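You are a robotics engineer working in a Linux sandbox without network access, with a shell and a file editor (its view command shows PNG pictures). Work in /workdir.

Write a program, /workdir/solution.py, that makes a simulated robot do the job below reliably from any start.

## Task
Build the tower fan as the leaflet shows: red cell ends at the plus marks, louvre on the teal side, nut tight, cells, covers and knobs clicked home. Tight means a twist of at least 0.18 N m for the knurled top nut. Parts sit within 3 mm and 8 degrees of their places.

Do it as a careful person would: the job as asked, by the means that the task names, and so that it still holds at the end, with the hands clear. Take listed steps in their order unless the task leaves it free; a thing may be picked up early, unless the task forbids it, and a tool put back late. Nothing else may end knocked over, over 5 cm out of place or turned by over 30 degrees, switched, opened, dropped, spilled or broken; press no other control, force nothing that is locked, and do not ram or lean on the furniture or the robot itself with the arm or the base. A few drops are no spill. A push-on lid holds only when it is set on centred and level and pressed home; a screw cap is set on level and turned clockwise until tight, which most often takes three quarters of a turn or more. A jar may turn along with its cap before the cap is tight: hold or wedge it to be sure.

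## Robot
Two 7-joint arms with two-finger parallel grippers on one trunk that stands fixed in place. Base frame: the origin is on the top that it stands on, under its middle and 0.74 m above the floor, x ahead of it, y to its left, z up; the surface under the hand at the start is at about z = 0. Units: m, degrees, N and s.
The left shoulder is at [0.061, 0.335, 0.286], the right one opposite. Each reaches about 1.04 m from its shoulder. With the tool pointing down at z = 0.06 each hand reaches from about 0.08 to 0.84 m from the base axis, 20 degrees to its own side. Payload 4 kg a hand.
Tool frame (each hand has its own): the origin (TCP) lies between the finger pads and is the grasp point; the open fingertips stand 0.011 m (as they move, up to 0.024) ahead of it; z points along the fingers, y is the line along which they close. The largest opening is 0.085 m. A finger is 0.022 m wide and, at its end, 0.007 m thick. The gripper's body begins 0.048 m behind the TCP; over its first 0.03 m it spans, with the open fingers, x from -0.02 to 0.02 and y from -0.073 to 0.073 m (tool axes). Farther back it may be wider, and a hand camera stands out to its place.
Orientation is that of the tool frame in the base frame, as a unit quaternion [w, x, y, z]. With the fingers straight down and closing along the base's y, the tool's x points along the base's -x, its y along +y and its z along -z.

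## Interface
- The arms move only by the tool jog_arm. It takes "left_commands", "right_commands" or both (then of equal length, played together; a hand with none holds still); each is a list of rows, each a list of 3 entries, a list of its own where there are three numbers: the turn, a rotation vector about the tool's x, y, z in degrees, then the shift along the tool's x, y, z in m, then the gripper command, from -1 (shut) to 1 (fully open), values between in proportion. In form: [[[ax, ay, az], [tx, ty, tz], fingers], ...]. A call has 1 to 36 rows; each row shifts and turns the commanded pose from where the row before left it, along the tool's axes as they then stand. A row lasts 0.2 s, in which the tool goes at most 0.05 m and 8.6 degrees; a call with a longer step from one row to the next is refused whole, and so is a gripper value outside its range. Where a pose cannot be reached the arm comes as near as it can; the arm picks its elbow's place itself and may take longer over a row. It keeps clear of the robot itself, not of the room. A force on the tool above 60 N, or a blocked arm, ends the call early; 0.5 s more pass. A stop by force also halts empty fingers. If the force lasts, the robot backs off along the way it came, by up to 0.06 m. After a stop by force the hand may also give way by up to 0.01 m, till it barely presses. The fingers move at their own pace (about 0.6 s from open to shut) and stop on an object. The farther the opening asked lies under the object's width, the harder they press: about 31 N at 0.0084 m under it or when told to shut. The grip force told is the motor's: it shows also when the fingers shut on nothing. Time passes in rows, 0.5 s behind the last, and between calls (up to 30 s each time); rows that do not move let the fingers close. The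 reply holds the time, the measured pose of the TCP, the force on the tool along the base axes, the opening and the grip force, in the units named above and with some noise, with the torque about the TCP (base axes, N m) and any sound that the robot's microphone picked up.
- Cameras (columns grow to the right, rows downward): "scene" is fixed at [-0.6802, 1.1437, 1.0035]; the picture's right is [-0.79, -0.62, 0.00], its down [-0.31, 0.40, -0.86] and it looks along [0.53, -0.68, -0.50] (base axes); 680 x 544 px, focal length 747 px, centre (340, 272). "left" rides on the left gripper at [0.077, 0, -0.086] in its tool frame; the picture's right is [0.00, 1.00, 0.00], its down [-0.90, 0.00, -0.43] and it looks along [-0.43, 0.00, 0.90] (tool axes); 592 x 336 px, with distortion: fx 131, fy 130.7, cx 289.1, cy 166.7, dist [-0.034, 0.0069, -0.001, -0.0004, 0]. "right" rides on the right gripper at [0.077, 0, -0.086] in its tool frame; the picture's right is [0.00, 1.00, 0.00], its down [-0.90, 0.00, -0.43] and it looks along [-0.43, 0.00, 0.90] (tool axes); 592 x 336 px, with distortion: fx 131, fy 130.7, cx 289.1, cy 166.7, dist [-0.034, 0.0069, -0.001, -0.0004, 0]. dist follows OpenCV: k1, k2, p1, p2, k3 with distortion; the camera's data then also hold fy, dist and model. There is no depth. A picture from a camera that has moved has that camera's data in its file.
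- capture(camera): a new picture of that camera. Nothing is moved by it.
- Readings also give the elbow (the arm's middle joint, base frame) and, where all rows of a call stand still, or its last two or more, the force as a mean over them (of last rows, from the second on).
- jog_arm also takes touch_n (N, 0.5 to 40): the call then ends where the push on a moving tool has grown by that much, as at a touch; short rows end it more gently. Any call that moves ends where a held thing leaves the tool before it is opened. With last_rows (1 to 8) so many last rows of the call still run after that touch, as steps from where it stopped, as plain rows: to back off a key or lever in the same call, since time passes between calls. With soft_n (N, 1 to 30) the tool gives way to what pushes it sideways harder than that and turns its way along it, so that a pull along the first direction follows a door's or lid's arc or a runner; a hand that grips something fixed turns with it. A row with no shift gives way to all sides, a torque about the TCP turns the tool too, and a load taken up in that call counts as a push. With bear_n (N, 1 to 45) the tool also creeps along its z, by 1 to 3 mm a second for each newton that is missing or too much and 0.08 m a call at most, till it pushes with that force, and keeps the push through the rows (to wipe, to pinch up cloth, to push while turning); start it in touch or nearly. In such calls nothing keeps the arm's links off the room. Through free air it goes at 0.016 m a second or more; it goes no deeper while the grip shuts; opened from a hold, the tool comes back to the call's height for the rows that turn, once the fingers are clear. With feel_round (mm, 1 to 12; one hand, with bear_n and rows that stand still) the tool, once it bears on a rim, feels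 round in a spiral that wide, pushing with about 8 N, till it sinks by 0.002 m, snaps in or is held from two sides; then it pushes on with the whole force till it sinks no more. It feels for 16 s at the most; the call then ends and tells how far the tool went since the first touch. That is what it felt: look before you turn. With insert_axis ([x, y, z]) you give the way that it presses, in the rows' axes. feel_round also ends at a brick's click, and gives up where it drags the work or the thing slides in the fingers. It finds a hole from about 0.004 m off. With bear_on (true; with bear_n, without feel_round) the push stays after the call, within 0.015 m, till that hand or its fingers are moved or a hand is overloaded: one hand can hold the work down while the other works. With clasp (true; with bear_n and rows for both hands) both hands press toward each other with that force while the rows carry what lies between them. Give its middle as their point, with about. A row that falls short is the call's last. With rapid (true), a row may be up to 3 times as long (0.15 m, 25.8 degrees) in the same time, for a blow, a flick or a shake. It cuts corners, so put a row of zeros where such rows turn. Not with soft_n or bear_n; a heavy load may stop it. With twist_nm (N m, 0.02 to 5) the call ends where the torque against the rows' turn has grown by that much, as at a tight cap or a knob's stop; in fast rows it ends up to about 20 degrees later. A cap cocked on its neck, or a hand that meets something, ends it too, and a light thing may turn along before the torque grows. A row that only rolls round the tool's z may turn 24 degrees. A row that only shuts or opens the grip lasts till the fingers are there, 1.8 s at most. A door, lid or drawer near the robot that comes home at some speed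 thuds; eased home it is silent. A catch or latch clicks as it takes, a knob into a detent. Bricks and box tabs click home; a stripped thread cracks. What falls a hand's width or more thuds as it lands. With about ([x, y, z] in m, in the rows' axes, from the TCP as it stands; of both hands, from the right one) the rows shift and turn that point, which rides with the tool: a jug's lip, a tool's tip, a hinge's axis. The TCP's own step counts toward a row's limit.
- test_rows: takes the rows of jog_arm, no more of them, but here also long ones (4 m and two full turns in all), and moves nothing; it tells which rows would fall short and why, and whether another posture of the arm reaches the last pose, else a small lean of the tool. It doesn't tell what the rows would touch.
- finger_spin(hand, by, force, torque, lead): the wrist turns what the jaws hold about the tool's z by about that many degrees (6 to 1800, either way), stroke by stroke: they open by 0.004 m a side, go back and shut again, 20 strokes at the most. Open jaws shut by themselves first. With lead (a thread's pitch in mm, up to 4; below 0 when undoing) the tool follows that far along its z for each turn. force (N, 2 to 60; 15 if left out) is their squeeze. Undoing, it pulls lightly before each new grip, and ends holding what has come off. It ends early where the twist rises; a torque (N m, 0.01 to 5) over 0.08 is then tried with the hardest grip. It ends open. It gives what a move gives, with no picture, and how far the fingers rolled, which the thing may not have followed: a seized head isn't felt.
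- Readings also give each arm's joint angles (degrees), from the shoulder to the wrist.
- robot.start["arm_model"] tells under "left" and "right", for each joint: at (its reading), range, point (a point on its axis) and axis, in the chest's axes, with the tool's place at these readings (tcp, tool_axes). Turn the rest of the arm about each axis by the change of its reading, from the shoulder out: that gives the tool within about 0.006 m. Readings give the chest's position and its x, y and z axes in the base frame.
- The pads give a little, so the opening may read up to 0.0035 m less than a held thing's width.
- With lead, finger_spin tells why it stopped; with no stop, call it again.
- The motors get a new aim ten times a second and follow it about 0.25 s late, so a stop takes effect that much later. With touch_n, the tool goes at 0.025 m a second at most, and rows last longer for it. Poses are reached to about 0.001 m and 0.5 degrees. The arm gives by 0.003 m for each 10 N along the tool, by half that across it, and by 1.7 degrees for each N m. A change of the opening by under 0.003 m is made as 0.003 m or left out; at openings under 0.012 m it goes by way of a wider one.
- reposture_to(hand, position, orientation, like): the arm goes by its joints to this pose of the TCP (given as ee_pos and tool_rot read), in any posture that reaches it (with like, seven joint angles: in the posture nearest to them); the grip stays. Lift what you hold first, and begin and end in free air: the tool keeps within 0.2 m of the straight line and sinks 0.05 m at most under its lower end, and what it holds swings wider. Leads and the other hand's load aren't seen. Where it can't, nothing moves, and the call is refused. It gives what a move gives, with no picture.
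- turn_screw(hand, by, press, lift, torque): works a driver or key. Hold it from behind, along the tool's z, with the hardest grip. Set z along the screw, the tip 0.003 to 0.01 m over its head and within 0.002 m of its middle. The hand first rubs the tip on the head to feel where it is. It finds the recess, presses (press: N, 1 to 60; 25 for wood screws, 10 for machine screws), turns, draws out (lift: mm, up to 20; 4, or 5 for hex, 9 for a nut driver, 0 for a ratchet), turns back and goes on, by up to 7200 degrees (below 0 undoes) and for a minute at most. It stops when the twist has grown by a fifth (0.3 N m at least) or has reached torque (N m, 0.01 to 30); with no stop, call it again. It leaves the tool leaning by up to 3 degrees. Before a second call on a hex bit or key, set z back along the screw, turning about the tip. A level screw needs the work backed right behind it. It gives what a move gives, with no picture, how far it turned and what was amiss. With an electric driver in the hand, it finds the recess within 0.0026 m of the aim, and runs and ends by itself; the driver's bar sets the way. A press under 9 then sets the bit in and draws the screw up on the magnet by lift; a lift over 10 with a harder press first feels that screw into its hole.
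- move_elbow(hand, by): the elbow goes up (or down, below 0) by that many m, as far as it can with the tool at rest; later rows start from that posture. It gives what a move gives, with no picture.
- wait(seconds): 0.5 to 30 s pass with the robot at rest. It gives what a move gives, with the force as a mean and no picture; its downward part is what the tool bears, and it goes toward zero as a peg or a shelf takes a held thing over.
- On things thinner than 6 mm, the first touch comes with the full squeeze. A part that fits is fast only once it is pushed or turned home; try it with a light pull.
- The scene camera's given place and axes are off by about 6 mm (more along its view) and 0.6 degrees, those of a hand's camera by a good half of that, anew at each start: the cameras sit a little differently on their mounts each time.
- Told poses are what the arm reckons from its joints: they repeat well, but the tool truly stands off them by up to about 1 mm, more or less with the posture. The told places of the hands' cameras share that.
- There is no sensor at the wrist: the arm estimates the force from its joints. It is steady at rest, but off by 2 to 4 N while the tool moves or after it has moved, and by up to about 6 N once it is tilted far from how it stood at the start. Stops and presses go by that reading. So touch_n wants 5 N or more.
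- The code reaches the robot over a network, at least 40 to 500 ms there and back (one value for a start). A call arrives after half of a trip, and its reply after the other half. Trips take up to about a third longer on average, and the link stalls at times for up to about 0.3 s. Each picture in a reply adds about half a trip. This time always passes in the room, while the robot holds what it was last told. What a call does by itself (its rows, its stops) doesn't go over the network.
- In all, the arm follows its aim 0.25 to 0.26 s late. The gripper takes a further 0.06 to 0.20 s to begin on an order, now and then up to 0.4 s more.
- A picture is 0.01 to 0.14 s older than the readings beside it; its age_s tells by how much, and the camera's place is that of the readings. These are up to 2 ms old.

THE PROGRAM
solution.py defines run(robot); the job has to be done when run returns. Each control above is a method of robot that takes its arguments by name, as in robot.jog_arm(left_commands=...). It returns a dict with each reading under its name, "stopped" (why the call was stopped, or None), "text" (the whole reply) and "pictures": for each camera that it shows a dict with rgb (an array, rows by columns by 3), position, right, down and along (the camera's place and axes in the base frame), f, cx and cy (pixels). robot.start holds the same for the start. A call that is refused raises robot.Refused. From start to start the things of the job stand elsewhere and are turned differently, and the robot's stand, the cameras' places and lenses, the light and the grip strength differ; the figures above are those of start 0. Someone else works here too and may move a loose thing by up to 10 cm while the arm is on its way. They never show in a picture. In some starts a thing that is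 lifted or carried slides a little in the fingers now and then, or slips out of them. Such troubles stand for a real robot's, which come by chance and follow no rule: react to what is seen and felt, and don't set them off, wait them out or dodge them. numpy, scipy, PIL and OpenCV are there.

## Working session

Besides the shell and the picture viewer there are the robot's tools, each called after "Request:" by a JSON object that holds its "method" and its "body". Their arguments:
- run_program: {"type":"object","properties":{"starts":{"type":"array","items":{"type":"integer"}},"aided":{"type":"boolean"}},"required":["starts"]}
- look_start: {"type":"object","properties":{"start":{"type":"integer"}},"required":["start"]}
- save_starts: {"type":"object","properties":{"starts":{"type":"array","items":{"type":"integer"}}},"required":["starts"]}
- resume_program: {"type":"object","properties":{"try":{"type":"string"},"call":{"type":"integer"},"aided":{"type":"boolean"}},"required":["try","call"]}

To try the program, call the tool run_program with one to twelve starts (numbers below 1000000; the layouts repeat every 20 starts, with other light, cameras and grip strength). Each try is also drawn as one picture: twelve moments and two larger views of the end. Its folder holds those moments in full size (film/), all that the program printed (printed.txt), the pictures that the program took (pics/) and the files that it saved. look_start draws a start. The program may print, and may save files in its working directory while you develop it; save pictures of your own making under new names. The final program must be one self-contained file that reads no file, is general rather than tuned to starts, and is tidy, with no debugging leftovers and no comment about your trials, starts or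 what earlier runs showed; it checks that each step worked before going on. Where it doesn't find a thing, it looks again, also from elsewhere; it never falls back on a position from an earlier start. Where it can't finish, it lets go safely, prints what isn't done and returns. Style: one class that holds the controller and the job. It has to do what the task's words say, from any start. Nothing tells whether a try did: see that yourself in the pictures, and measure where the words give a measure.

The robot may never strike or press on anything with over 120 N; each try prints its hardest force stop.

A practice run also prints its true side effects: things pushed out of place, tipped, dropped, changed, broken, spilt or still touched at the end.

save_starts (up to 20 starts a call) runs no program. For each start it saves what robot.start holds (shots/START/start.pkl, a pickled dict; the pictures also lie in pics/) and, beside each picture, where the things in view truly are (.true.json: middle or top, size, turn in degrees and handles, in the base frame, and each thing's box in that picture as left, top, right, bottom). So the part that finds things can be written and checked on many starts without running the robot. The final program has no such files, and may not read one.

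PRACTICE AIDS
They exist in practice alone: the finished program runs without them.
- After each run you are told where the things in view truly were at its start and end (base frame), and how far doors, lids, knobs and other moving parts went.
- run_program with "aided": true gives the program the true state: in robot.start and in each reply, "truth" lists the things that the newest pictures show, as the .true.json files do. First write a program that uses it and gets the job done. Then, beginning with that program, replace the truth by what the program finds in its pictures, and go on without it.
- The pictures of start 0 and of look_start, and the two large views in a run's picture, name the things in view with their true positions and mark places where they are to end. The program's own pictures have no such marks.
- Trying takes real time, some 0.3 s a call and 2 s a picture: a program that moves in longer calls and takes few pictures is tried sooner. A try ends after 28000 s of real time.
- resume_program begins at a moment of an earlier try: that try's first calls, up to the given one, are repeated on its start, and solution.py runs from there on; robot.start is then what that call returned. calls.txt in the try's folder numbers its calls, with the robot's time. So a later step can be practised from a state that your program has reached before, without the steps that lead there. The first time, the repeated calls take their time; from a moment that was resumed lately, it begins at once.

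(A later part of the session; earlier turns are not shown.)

View /workdir/v/a.png

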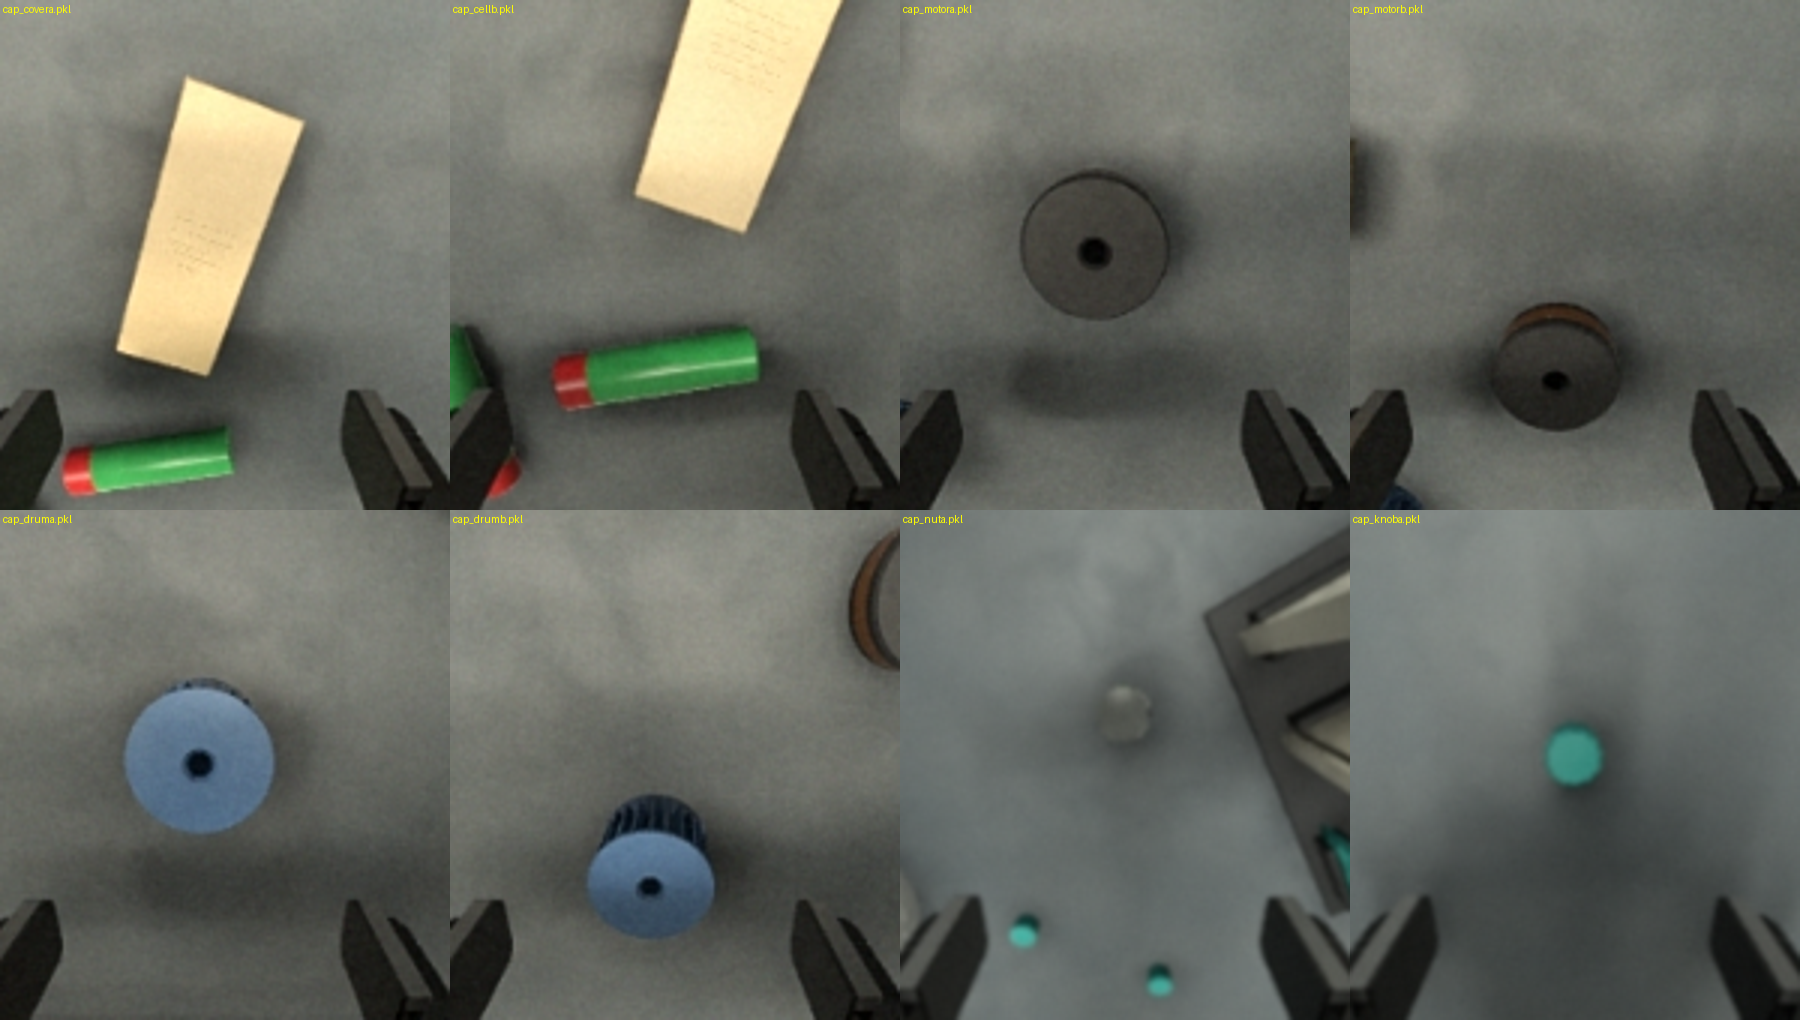

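View /workdir/v/b.png

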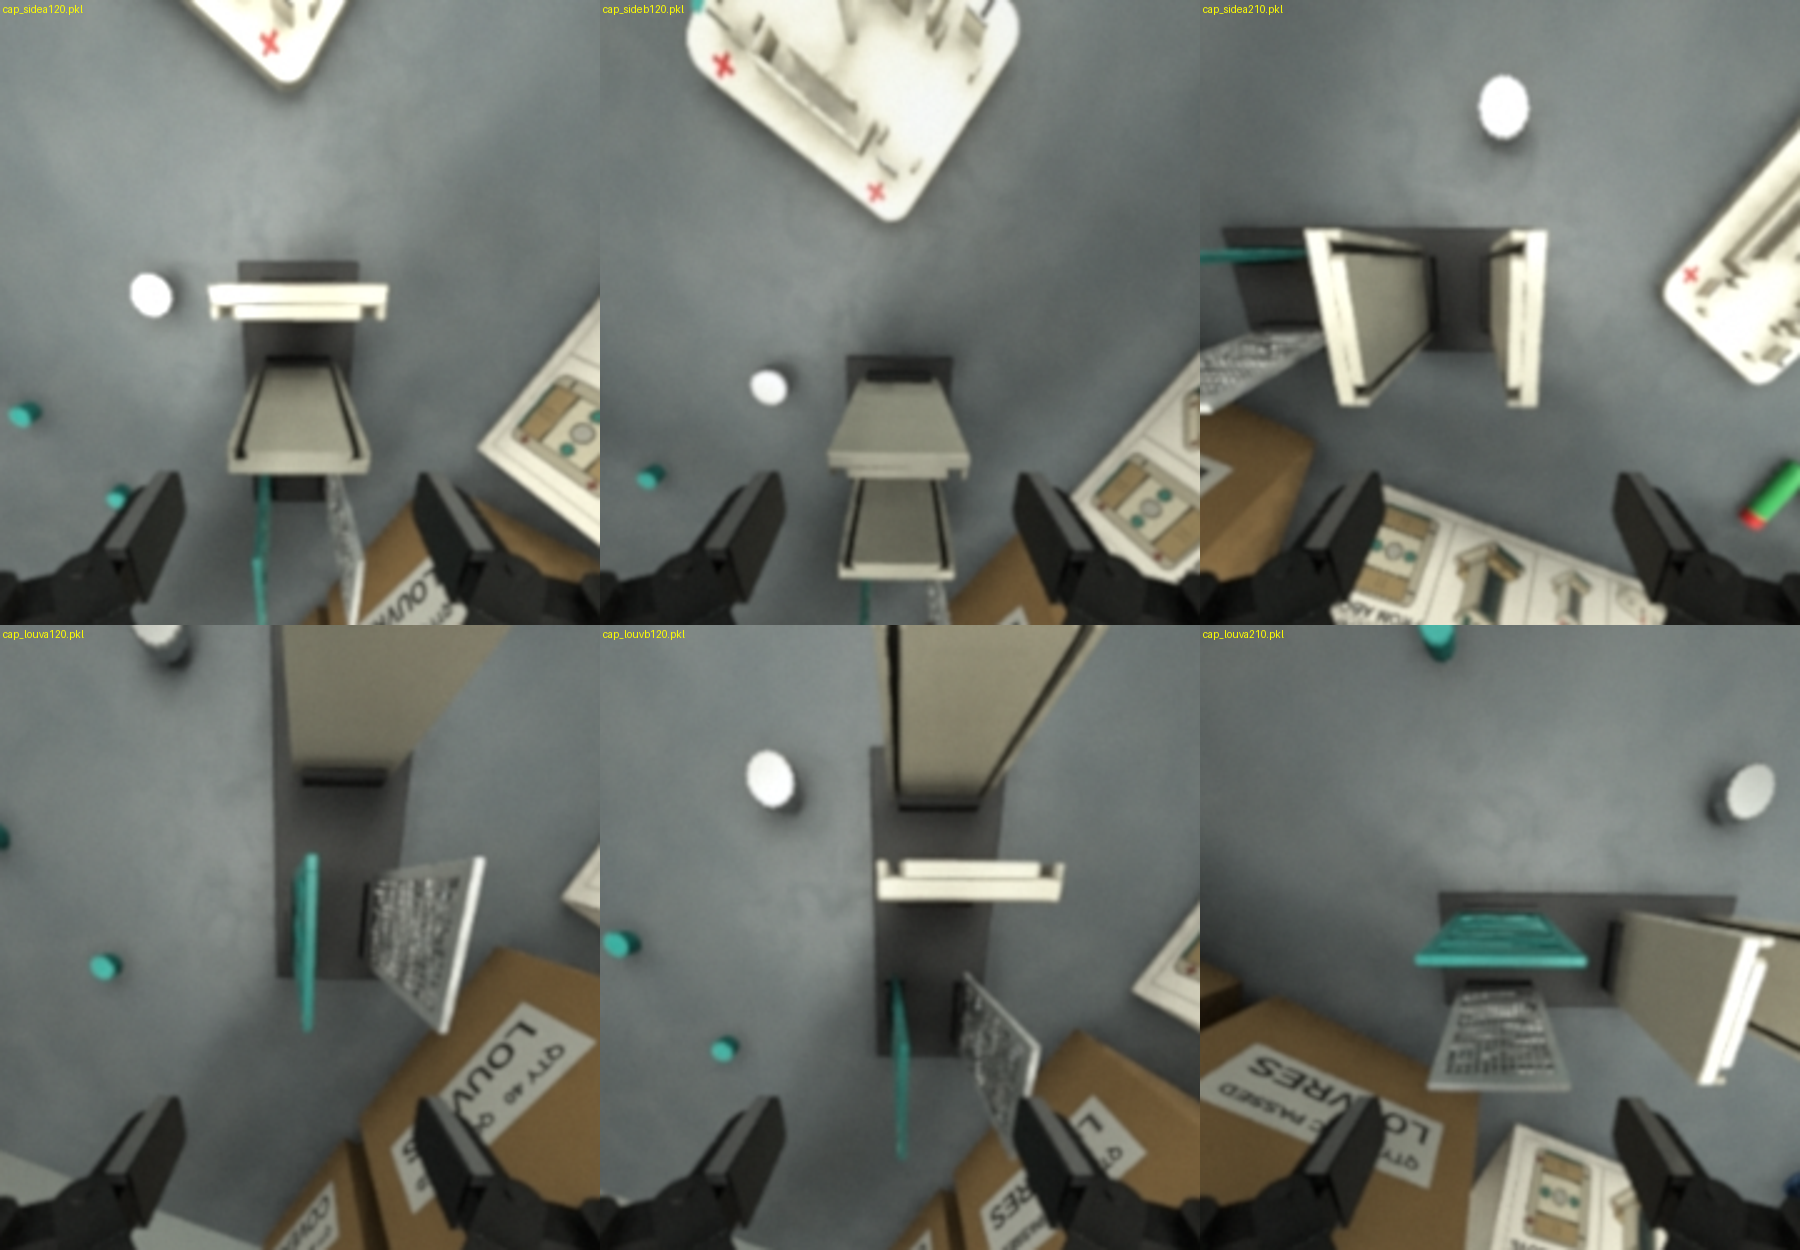

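```bash
cd /workdir; cat > dev.py <<'EOF'
import numpy as np, pickle, cv2, json, glob
from scipy.spatial.transform import Rotation as Rot
from scipy.optimize import least_squares
from PIL import Image
def quatR(q): return Rot.from_quat([q[1],q[2],q[3],q[0]]).as_matrix()
class Cam:
    def __init__(s,d,corr=None):
        s.d=d; s.rgb=d['rgb']; R=np.array([d['right'],d['down'],d['along']]).T
        u,_,v=np.linalg.svd(R); s.R0=u@v; s.p0=np.array(d['position'],float)
        s.f=np.array([d['f'],d.get('fy',d['f'])]); s.c=np.array([d['cx'],d['cy']]); s.k=np.array(d.get('dist',np.zeros(5)),float)
        s.set(corr)
    def set(s,corr):
        s.R,s.p=s.R0,s.p0; s.ff=s.f; s.cc=s.c
        if corr is not None:
            s.p=s.p0+s.R0@corr[:3]; s.R=s.R0@Rot.from_rotvec(corr[3:6]).as_matrix()
            if len(corr)>6: s.ff=s.f*(1+corr[6]); s.cc=s.c+corr[7:9]
        return s
    def proj(s,P):
        q=(np.asarray(P,float)-s.p)@s.R; x=q[...,0]/q[...,2]; y=q[...,1]/q[...,2]
        k1,k2,p1,p2,k3=s.k; r=x*x+y*y; g=1+r*(k1+r*(k2+r*k3))
        return np.stack([x*g+2*p1*x*y+p2*(r+2*x*x),y*g+p1*(r+2*y*y)+2*p2*x*y],-1)*s.ff+s.cc
    def ray(s,uv):
        t=(np.asarray(uv,float)-s.cc)/s.ff; x,y=t[...,0].copy(),t[...,1].copy(); k1,k2,p1,p2,k3=s.k
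        for _ in range(15):
            r=x*x+y*y; g=1+r*(k1+r*(k2+r*k3))
            x,y=(t[...,0]-2*p1*x*y-p2*(r+2*x*x))/g,(t[...,1]-p1*(r+2*y*y)-2*p2*x*y)/g
        return np.stack([x,y,np.ones_like(x)],-1)@s.R.T
    def onz(s,uv,z):
        d=s.ray(uv); return s.p+d*((z-s.p[2])/d[...,2])[...,None]
def load(f,corr=None): return Cam(pickle.load(open(f,'rb')),corr)
def tri(cams,uvs):
    A=np.zeros((3,3));b=np.zeros(3)
    for c,uv in zip(cams,uvs):
        d=c.ray(uv); d/=np.linalg.norm(d); M=np.eye(3)-np.outer(d,d); A+=M; b+=M@c.p
    return np.linalg.solve(A,b)
def Rz(d): return Rot.from_euler('z',d,degrees=True).as_matrix()
def plane(cam,o,ex,ey,xr,yr,res,grid=0.01):
    xs=np.arange(xr[0],xr[1],res)+res/2; ys=np.arange(yr[1],yr[0],-res)-res/2
    P=np.array(o)+xs[None,:,None]*np.array(ex)+ys[:,None,None]*np.array(ey)
    uv=cam.proj(P).astype(np.float32)
    im=cv2.remap(cam.rgb,uv[...,0],uv[...,1],cv2.INTER_CUBIC)
    if grid:
        o2=im.copy()
        for x in np.arange(np.ceil(xr[0]/grid)*grid,xr[1],grid):
            i=int(round((x-xr[0])/res)); cv2.line(o2,(i,0),(i,len(ys)),(255,0,255),1); cv2.putText(im,f'{x*1000:.0f}',(i+1,10),0,0.35,(255,0,0)); cv2.putText(o2,f'{x*1000:.0f}',(i+1,10),0,0.35,(255,0,0))
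        for y in np.arange(np.ceil(yr[0]/grid)*grid,yr[1],grid):
            i=int(round((yr[1]-y)/res)); cv2.line(o2,(0,i),(len(xs),i),(255,0,255),1); cv2.putText(im,f'{y*1000:.0f}',(1,i-1),0,0.35,(255,0,0)); cv2.putText(o2,f'{y*1000:.0f}',(1,i-1),0,0.35,(255,0,0))
        im=cv2.addWeighted(im,0.7,o2,0.3,0)
    return im
def tile(ims,cols,out):
    h=max(i.shape[0] for i in ims);w=max(i.shape[1] for i in ims)
    W=np.zeros((h*((len(ims)+cols-1)//cols),w*cols,3),np.uint8)
    for i,im in enumerate(ims): W[h*(i//cols):h*(i//cols)+im.shape[0],w*(i%cols):w*(i%cols)+im.shape[1]]=im
    Image.fromarray(W).save(out)
EOF
cat > t1.py <<'EOF'
from dev import *
from scipy.ndimage import map_coordinates, gaussian_filter
fs=sorted(glob.glob('runs/005_start15/cap_b[tnm]*.pkl'))+[f'runs/003_start15/cap_{i}.pkl' for i in range(7,16)]
cams=[load(f) for f in fs]
for c,f in zip(cams[:3],fs):
    r=c.d['read']; R=quatR(r['left_tool_rot']); print(R.T@(c.p0-r['left_ee_pos']), (R.T@c.R0).round(4).tolist())
# plus-mark centroids
obs=[]
for i,c in enumerate(cams):
    im=c.rgb.astype(float); red=(im[...,0]-im[...,1])
    for k,sy in enumerate((-1,1)):
        P=np.array([0.202,-0.027,0.012])+Rz(-96)@[0.046,sy*0.045,0]
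        uv=c.proj(P)
        if not(10<uv[0]<580 and 10<uv[1]<190): continue
        rad=int(0.011*131/np.linalg.norm(P-c.p))+4
        u,v=uv.round().astype(int); w=red[max(v-rad,0):v+rad+1,u-rad:u+rad+1]; w=np.clip(w-np.median(w)-15,0,None)
        if w.max()<20: continue
        yy,xx=np.mgrid[max(v-rad,0):v+rad+1,u-rad:u+rad+1]
        obs.append((i,k,np.array([(w*xx).sum(),(w*yy).sum()])/w.sum()))
def res(x):
    return np.concatenate([cams[i].set(x[:6]).proj(x[6+3*k:9+3*k])-uv for i,k,uv in obs])
x0=np.r_[np.zeros(6),[0.15,-0.07,0.01],[0.24,-0.08,0.01]]
s=least_squares(res,x0,loss='soft_l1',f_scale=0.3,x_scale=1e-3)
print(s.x.round(4),len(obs)); 
for o,r in zip(obs,s.fun.reshape(-1,2)): print(fs[o[0]][-10:],o[1],r.round(2),end=' | ')
print(np.linalg.norm(s.x[6:9]-s.x[9:12]))
EOF
python3 t1.py
```

```text
[ 0.07660883 -0.00081635 -0.08822217] [[0.0004, -0.9065, -0.4221], [1.0, -0.0004, 0.0019], [-0.0019, -0.4221, 0.9065]]
[ 7.75203591e-02  2.33184825e-05 -8.59514594e-02] [[-0.0009, -0.9026, -0.4304], [1.0, -0.001, 0.0001], [-0.0005, -0.4304, 0.9026]]
[ 0.07750588  0.00052674 -0.08586507] [[0.0006, -0.9015, -0.4329], [1.0, 0.0005, 0.0003], [-0.0, -0.4329, 0.9015]]
[ 0.0059  0.0019 -0.001  -0.0019  0.008  -0.0006  0.1504 -0.0689  0.0154
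  0.2426 -0.0782  0.0172] 34
_bm129.pkl 0 [0.2  1.04] | _bm129.pkl 1 [ 0.22 -0.63] | _bm174.pkl 0 [-0.48  0.06] | _bm174.pkl 1 [ 0.06 -1.66] | _bm219.pkl 0 [-1.87  0.67] | _bm264.pkl 0 [0.17 0.04] | _bm264.pkl 1 [ 0.34 -0.57] | _bn129.pkl 0 [-4.23 -3.26] | _bn129.pkl 1 [0.34 0.32] | _bn174.pkl 1 [0.17 0.83] | _bt129.pkl 0 [0.02 0.11] | _bt129.pkl 1 [0.   0.14] | _bt174.pkl 0 [0.11 0.23] | _bt174.pkl 1 [-0.05 -0.24] | _bt219.pkl 0 [0.06 0.05] | _bt219.pkl 1 [ 0.14 -0.17] | _bt264.pkl 0 [-0.1   0.14] | _bt264.pkl 1 [-0.03 -0.09] | /cap_7.pkl 0 [0.03 0.33] | /cap_7.pkl 1 [-0.14  0.02] | /cap_8.pkl 0 [-0.01  0.08] | /cap_8.pkl 1 [ 0.03 -0.01] | /cap_9.pkl 0 [-0.19 -0.52] | /cap_9.pkl 1 [-0.18 -0.19] | cap_10.pkl 0 [-0.02 -0.01] | cap_10.pkl 1 [-0.11 -0.02] | cap_11.pkl 0 [ 0.05 -0.35] | cap_12.pkl 0 [0.03 0.02] | cap_12.pkl 1 [-0.07 -0.  ] | cap_13.pkl 0 [-0.02 -0.61] | cap_13.pkl 1 [-0.08 -0.32] | cap_14.pkl 0 [0.3  0.49] | cap_14.pkl 1 [0.29 0.47] | cap_15.pkl 1 [0.06 0.01] | 0.0927684756103354
```

```bash
cd /workdir; cat > t2.py <<'EOF'
from dev import *
ims=[]
for n,ax in (('hand2',0),('hand3',1),('hand4',1)):
    c=load(f'runs/005_start15/cap_{n}.pkl'); r=c.d['read']; R=quatR(r['left_tool_rot'])
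    ims.append(plane(c,r['left_ee_pos'],R[:,ax],-R[:,2],(-0.11,0.12),(-0.04,0.22),0.0004,0.02))
tile(ims,3,'v/a.png')
EOF
python3 t2.py
```

```text
(no output)
```

View /workdir/v/a.png

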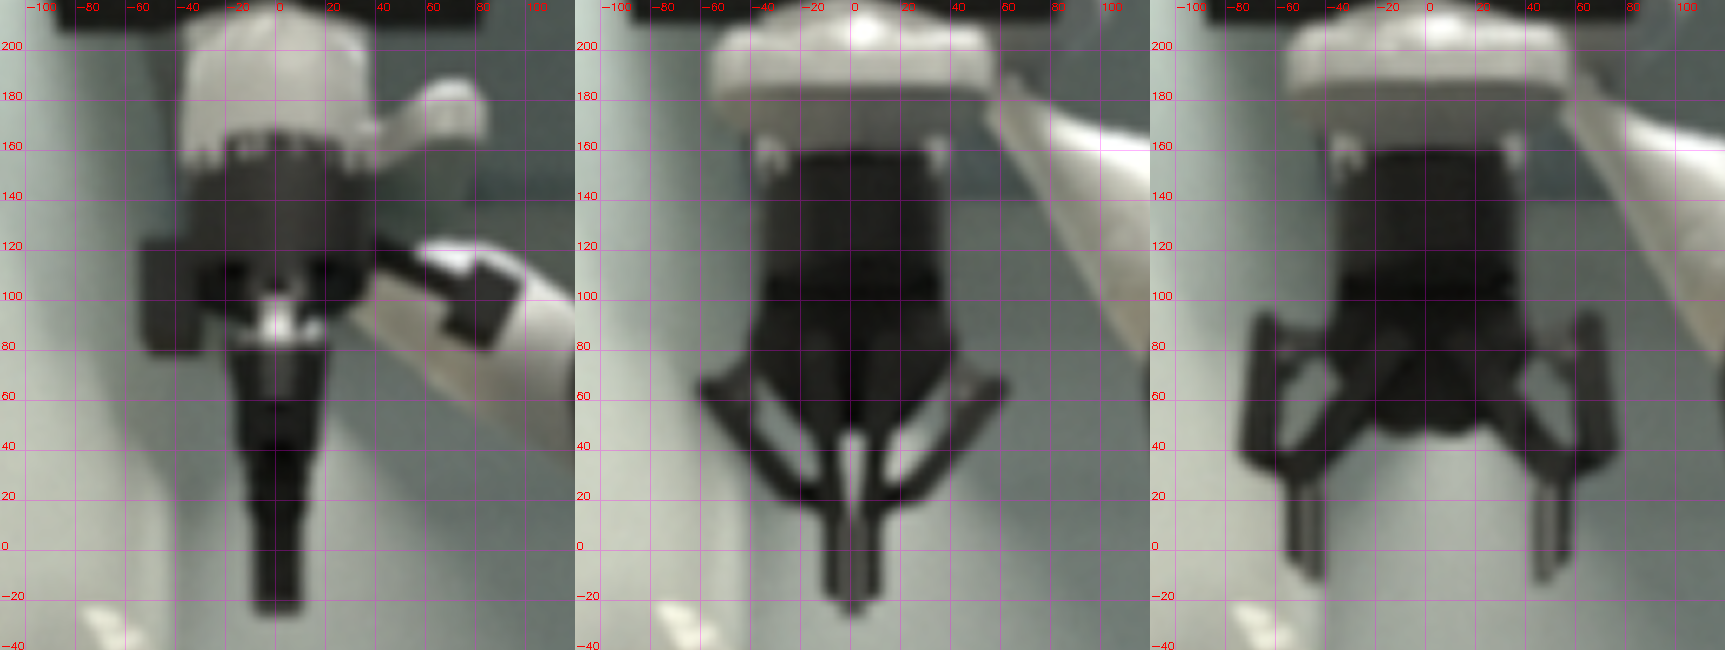

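```bash
cd /workdir; cat > t3.py <<'EOF'
from dev import *
from scipy.ndimage import gaussian_filter1d
def rrect(a,b,r,n=6):
    P=[]
    for k,(sx,sy) in enumerate(((1,1),(-1,1),(-1,-1),(1,-1))):
        t=np.radians(np.linspace(0,90,n)+90*k); P.append(np.c_[sx*(a-r)+r*np.cos(t),sy*(b-r)+r*np.sin(t)])
    return np.concatenate(P)
def outline(a,b,r):
    P=[];N=[]
    for k,(sx,sy) in enumerate(((1,1),(-1,1),(-1,-1),(1,-1))):
        t=np.radians(np.linspace(10,80,5)+90*k); n=np.c_[np.cos(t),np.sin(t)]; P.append([sx*(a-r),sy*(b-r)]+r*n); N.append(n)
    t=np.linspace(-1,1,25)
    for s in (1,-1):
        P.append(np.c_[s*a+0*t,t*(b-.012)]);N.append(np.c_[s+0*t,0*t])
        P.append(np.c_[t*(a-.012),s*b+0*t]);N.append(np.c_[0*t,s+0*t])
    return np.concatenate(P),np.concatenate(N)
fs=sorted(glob.glob('runs/005_start15/cap_b[tnm]*.pkl'))+[f'runs/003_start15/cap_{i}.pkl' for i in range(7,16)]
cams=[load(f) for f in fs]
def model(x):
    P,N=outline(0.054+x[14],0.066+x[15],x[13]); R=Rz(x[11])
    return np.c_[P,np.full(len(P),x[12])]@R.T+[x[9],x[10],0], np.c_[N,np.zeros(len(P))]@R.T
x=np.r_[np.zeros(9),0.202,-0.027,-96,0.012,0.01,0,0,0]
def measure(c,P,N,rad):
    uv=c.proj(P); T=np.cross(N,[0,0,1]); t=c.proj(P+1e-4*T)-uv; t/=np.linalg.norm(t,axis=1)[:,None]; n=np.c_[t[:,1],-t[:,0]]
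    n*=np.sign(((c.proj(P+1e-4*N)-uv)*n).sum(1))[:,None]
    o=np.arange(-rad-2,rad+2.01,0.25); q=(uv[:,None]+o[None,:,None]*n[:,None]).astype(np.float32)
    pr=cv2.remap(c.rgb.astype(np.float32).mean(2),q[...,0],q[...,1],cv2.INTER_CUBIC)
    g=-gaussian_filter1d(pr,2,axis=1,order=1)[:,8:-8]*4; o=o[8:-8]
    i=np.clip(g.argmax(1),1,len(o)-2); k=np.arange(len(P)); a,b,d=g[k,i-1],g[k,i],g[k,i+1]
    off=o[i]+0.25*np.clip(0.5*(a-d)/(a-2*b+d-1e-9),-1,1)
    ok=(b>15)&(uv[:,1]>3)&(uv[:,1]<185)&(((c.p-P)*N).sum(1)<0)&(np.abs(N@Rz(-96)[:,1]+1)>0.001)
    return ok,uv+off[:,None]*n,n
for free in ([0,1,2,3,4,5,9,10,11,12,13,16],[0,1,2,3,4,5,6,7,8,9,10,11,12,13,14,15,16]):
  for rad in (5,3,1.5,1.5):
    P,N=model(x); M=[measure(c.set(x[:9]),P,N,rad) for c in cams]
    def res(y,split=False):
        z=x.copy(); z[free]=y; P,N=model(z)
        r=[(((c.set(z[:9]).proj(P)-uv)*n).sum(1)+z[16])[ok] for c,(ok,uv,n) in zip(cams,M)]
        return r if split else np.concatenate(r)
    s=least_squares(res,x[free],loss='cauchy',f_scale=0.3,x_scale='jac'); x[free]=s.x
  print(x.round(4).tolist(),np.median(np.abs(s.fun)),len(s.fun))
  print([(f[-9:-4],round(float(np.median(np.abs(r))),2)) for f,r in zip(fs,res(s.x,True))])
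  if len(free)==12: np.save('cal15L.npy',x)
EOF
python3 t3.py
```

```text
[0.0059, -0.0001, 0.0036, -0.0017, 0.0074, 0.0011, 0.0, 0.0, 0.0, 0.2014, -0.0276, -95.9782, 0.0131, 0.0124, 0.0, 0.0, 0.0202] 0.10252901426194011 1711
[('bm129', 0.25), ('bm174', 0.13), ('bm219', 0.11), ('bm264', 0.19), ('bn129', 0.11), ('bn174', 0.22), ('bn219', 0.17), ('bn264', 0.21), ('bt129', 0.05), ('bt174', 0.11), ('bt219', 0.05), ('bt264', 0.11), ('cap_7', 0.11), ('cap_8', 0.06), ('cap_9', 0.08), ('ap_10', 0.07), ('ap_11', 0.08), ('ap_12', 0.1), ('ap_13', 0.08), ('ap_14', 0.14), ('ap_15', 0.09)]
[0.0059, -0.0003, 0.0034, 0.0011, 0.0026, 0.0007, 0.0032, -0.6749, -0.4761, 0.2015, -0.0276, -96.0147, 0.0135, 0.0122, -0.0001, -0.0003, 0.0536] 0.09649944036224167 1711
[('bm129', 0.23), ('bm174', 0.13), ('bm219', 0.11), ('bm264', 0.13), ('bn129', 0.07), ('bn174', 0.21), ('bn219', 0.18), ('bn264', 0.23), ('bt129', 0.07), ('bt174', 0.07), ('bt219', 0.04), ('bt264', 0.11), ('cap_7', 0.1), ('cap_8', 0.08), ('cap_9', 0.07), ('ap_10', 0.12), ('ap_11', 0.05), ('ap_12', 0.11), ('ap_13', 0.08), ('ap_14', 0.11), ('ap_15', 0.11)]
```

```bash
cd /workdir; cat > t4.py <<'EOF'
from dev import *
x=np.load('cal15L.npy'); R=Rz(x[11]); ims=[]
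def st(im): return np.clip((im.astype(float)-90)*255/165,0,255).astype(np.uint8)
for n,xr,yr in (('bn264',(-0.06,0.0),(-0.07,0.07)),('bm174',(-0.06,0.06),(-0.07,0.07)),('bn174',(-0.06,0.06),(-0.07,0.07))):
    c=load(f'runs/005_start15/cap_{n}.pkl',x[:6]); print(n,(R.T@(c.p-[x[9],x[10],0])).round(4))
    ims.append(st(plane(c,[x[9],x[10],x[12]],R[:,0],R[:,1],xr,yr,0.00016,0.005)))
Image.fromarray(np.concatenate(ims,1)).save('v/a.png')
EOF
python3 t4.py
```

```text
bn264 [-0.0523 -0.0072  0.121 ]
bm174 [-0.0054  0.0704  0.1213]
bn174 [-0.0062  0.0512  0.1214]
```

View /workdir/v/a.png

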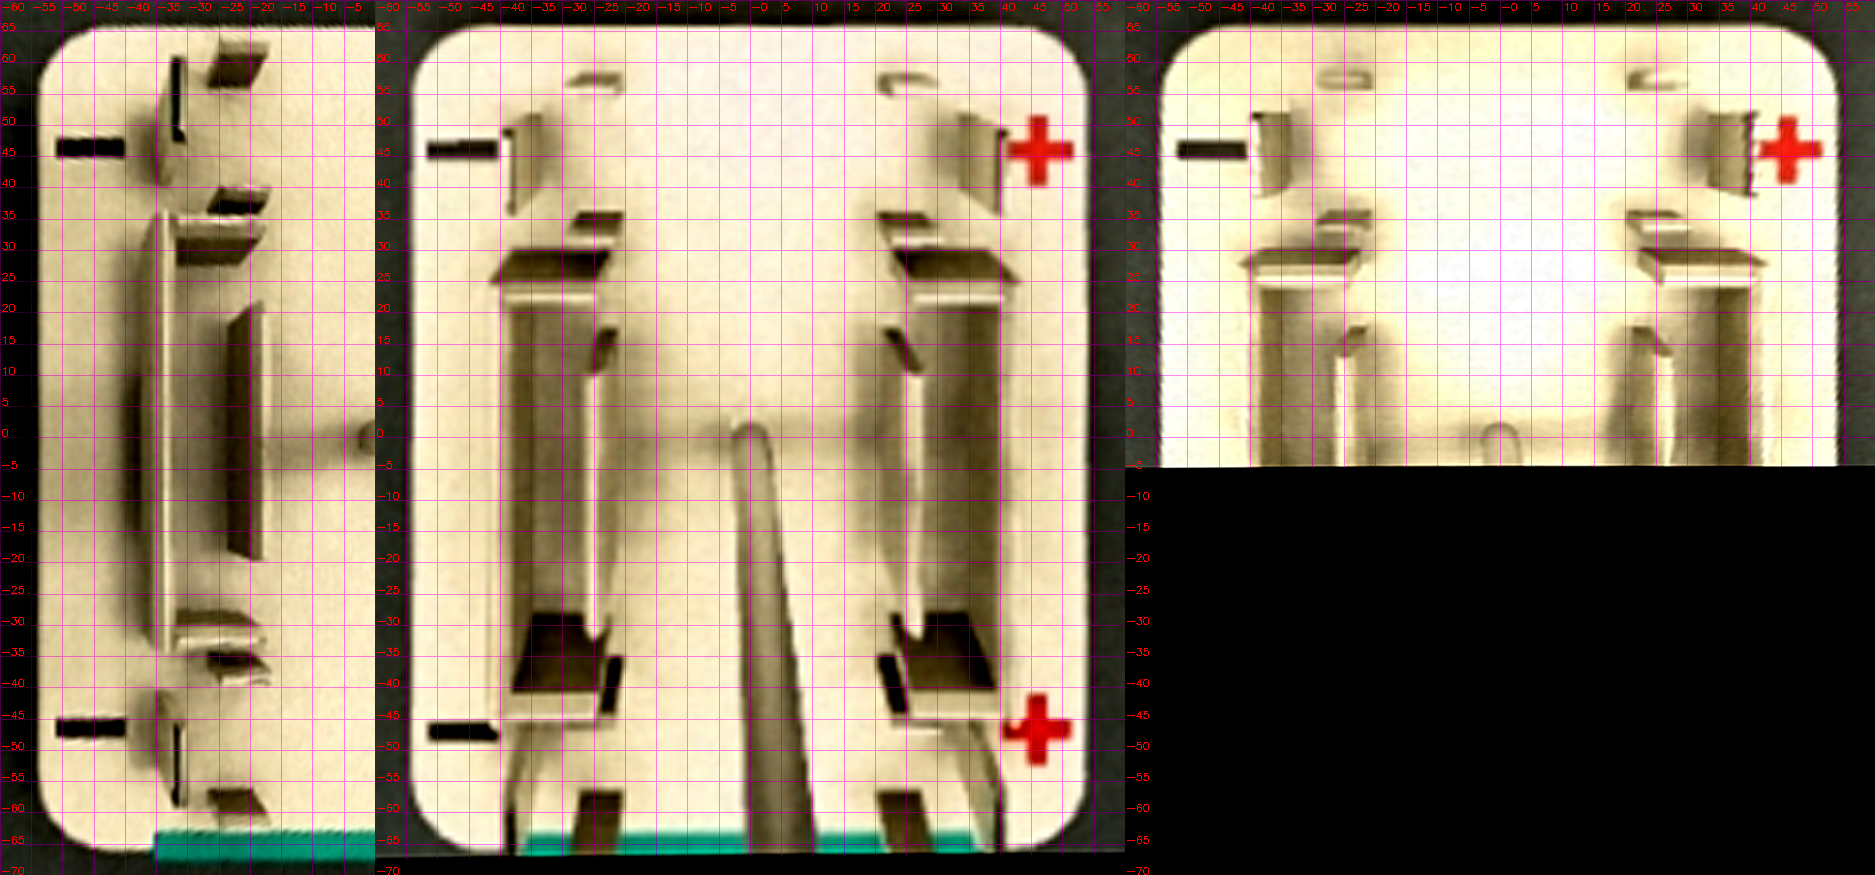

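```bash
cd /workdir; cat > t5.py <<'EOF'
from dev import *
ims=[]
for s in range(20):
    d=pickle.load(open(f'shots/{s}/start.pkl','rb')); c=Cam(d['pictures']['scene'])
    im=plane(c,[0,0,0],[0,-1,0],[1,0,0],(-0.7,0.85),(-0.25,0.65),0.0033,0.1); cv2.putText(im,str(s),(30,260),0,0.8,(255,255,0),2); ims.append(im)
tile(ims,4,'v/a.png')
EOF
python3 t5.py
```

```text
(no output)
```

View /workdir/v/a.png

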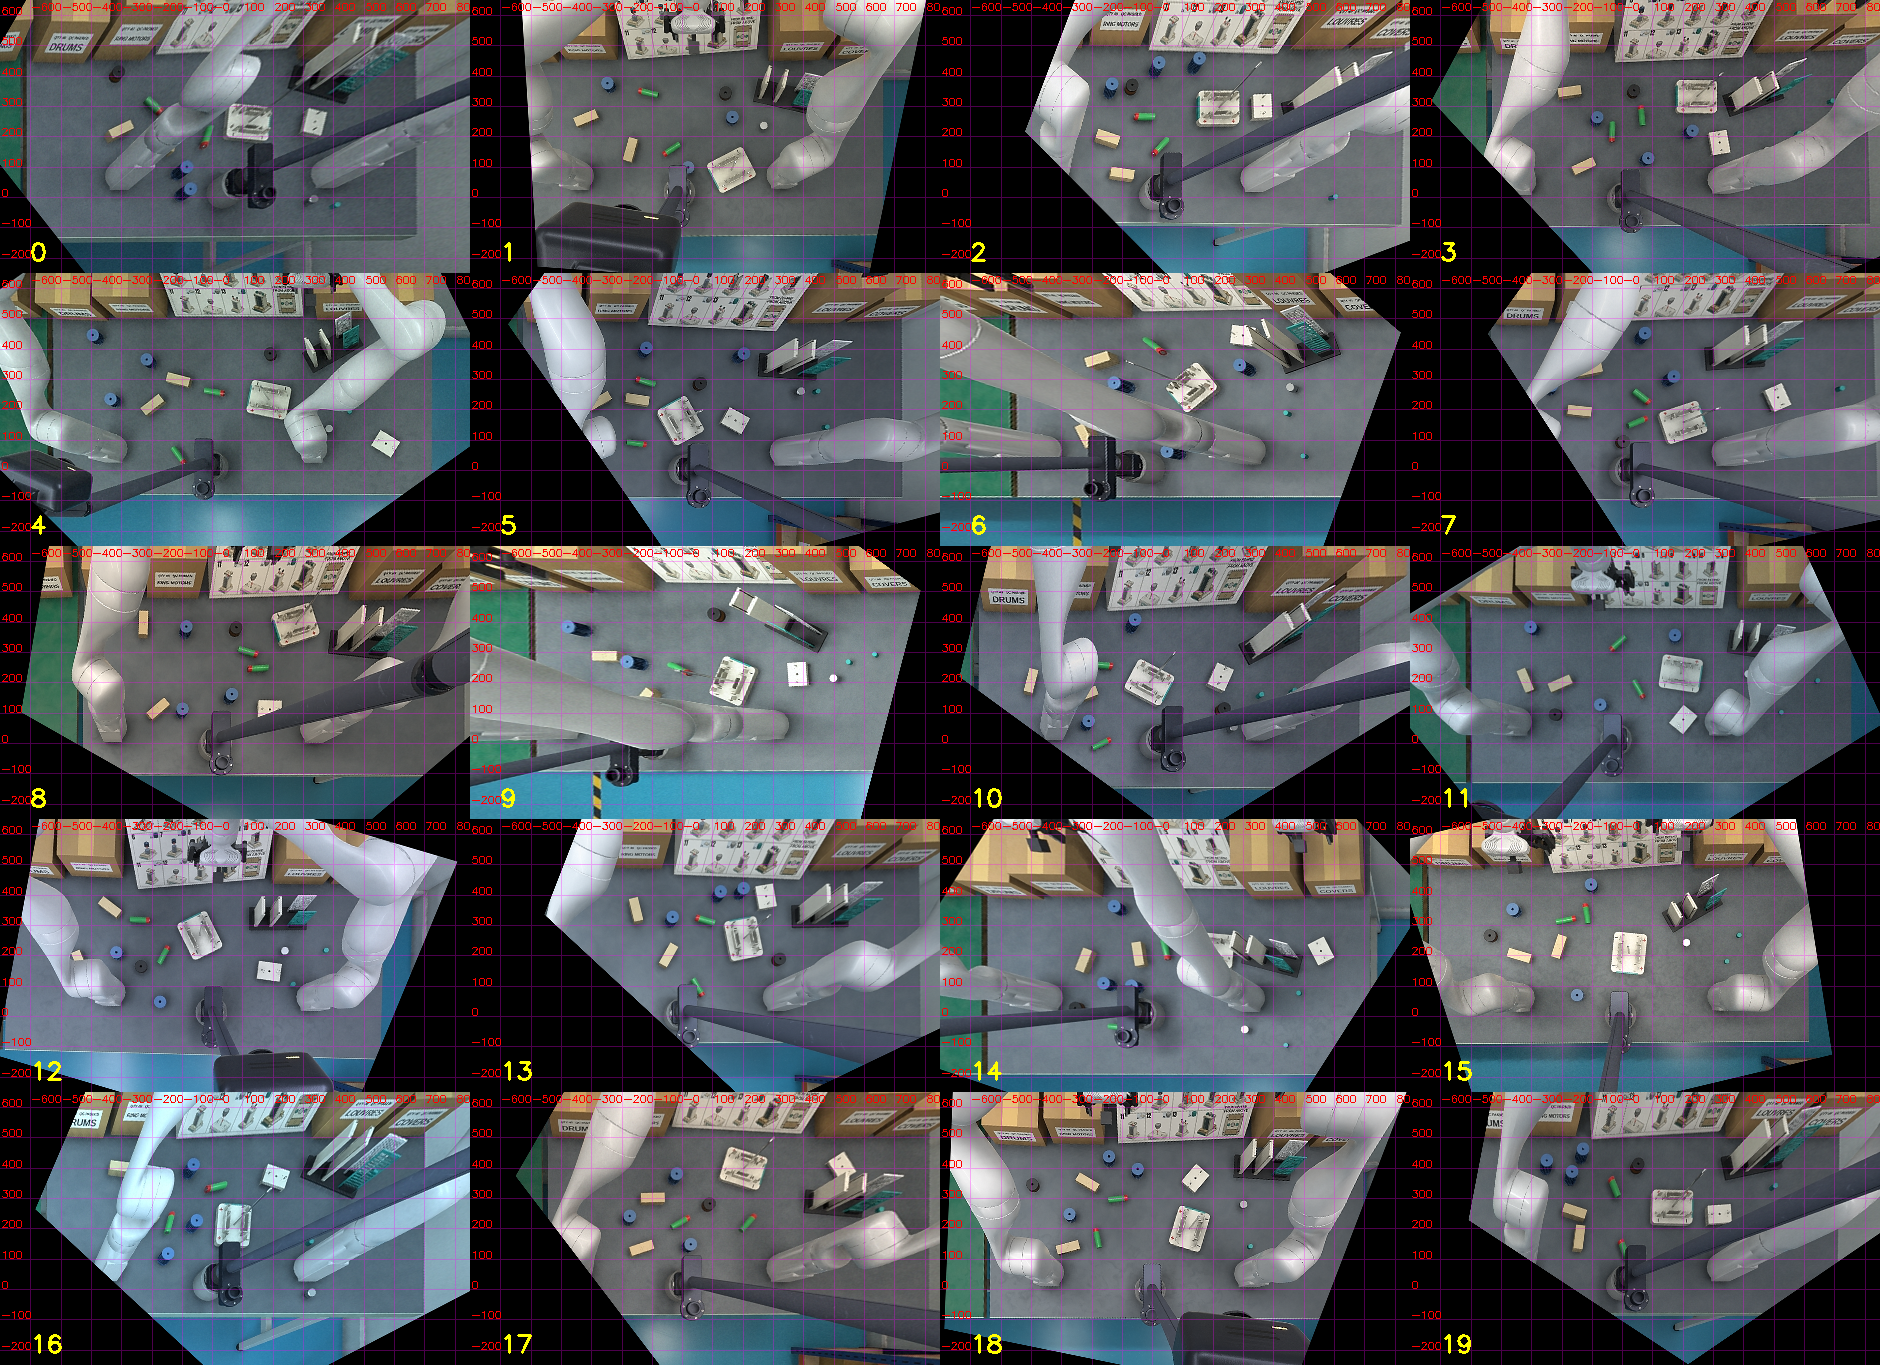

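```bash
cd /workdir; cat > t6.py <<'EOF'
from dev import *
ims=[]
for s in (6,9,0):
    d=pickle.load(open(f'shots/{s}/start.pkl','rb')); c=Cam(d['pictures']['scene'])
    ims.append(plane(c,[0,0,0],[1,0,0],[0,0,1],(-0.25,0.15),(-0.05,0.75),0.001,0.05))
c=load('runs/005_start15/cap_bm264.pkl',np.load('cal15L.npy')[:6])
c=load('runs/003_start15/cap_9.pkl',np.load('cal15L.npy')[:6])
a=plane(c,[0,0,0.11],[1,0,0],[0,1,0],(-0.1,0.15),(-0.1,0.1),0.0006,0.02)
c=load('runs/003_start15/cap_14.pkl',np.load('cal15L.npy')[:6])
b=plane(c,[0,0,0.11],[1,0,0],[0,1,0],(-0.1,0.15),(-0.1,0.1),0.0006,0.02)
ims.append(np.concatenate([a,b]))
tile(ims,4,'v/a.png')
from scipy.spatial.transform import Rotation as Rot
d=pickle.load(open('shots/0/start.pkl','rb'))
for h in ('left','right'):
    m=d['arm_model'][h]; P=np.array(m['point']+[m['tcp']]); A=np.array(m['axis']); T=np.array(m['tool_axes']).T
    for j in range(7):
        R=Rot.from_rotvec(-np.radians(m['at'][j])*A[j]/np.linalg.norm(A[j])).as_matrix()
        P[j+1:]=(P[j+1:]-P[j])@R.T+P[j]; A[j+1:]=A[j+1:]@R.T; T=R@T
    print(h);print(P.round(4));print(A.round(3));print(T.round(3))
EOF
python3 t6.py
```

```text
left
[[ 0.06    0.33   -0.1283]
 [ 0.06    0.3354  0.    ]
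 [ 0.06    0.3418  0.2104]
 [ 0.06    0.3354  0.4208]
 [ 0.06    0.329   0.6292]
 [ 0.06    0.3289  0.7351]
 [ 0.06    0.3287  0.9025]
 [ 0.06    0.3288  1.0446]]
[[ 0.  0. -1.]
 [-0.  1.  0.]
 [ 0.  0.  1.]
 [ 0.  1.  0.]
 [-0.  0.  1.]
 [ 0.  1. -0.]
 [ 0.  0.  1.]]
[[-1. -0.  0.]
 [ 0. -1.  0.]
 [ 0.  0.  1.]]
right
[[ 0.06   -0.33   -0.1283]
 [ 0.06   -0.3354  0.    ]
 [ 0.06   -0.3418  0.2104]
 [ 0.06   -0.3353  0.4208]
 [ 0.06   -0.329   0.6291]
 [ 0.06   -0.3288  0.7352]
 [ 0.0601 -0.3286  0.9026]
 [ 0.0601 -0.3287  1.0447]]
[[ 0.  0.  1.]
 [ 0.  1.  0.]
 [ 0.  0. -1.]
 [ 0.  1. -0.]
 [-0. -0. -1.]
 [-0.  1. -0.]
 [-0.  0. -1.]]
[[-1.  0.  0.]
 [-0. -1. -0.]
 [ 0. -0.  1.]]
```

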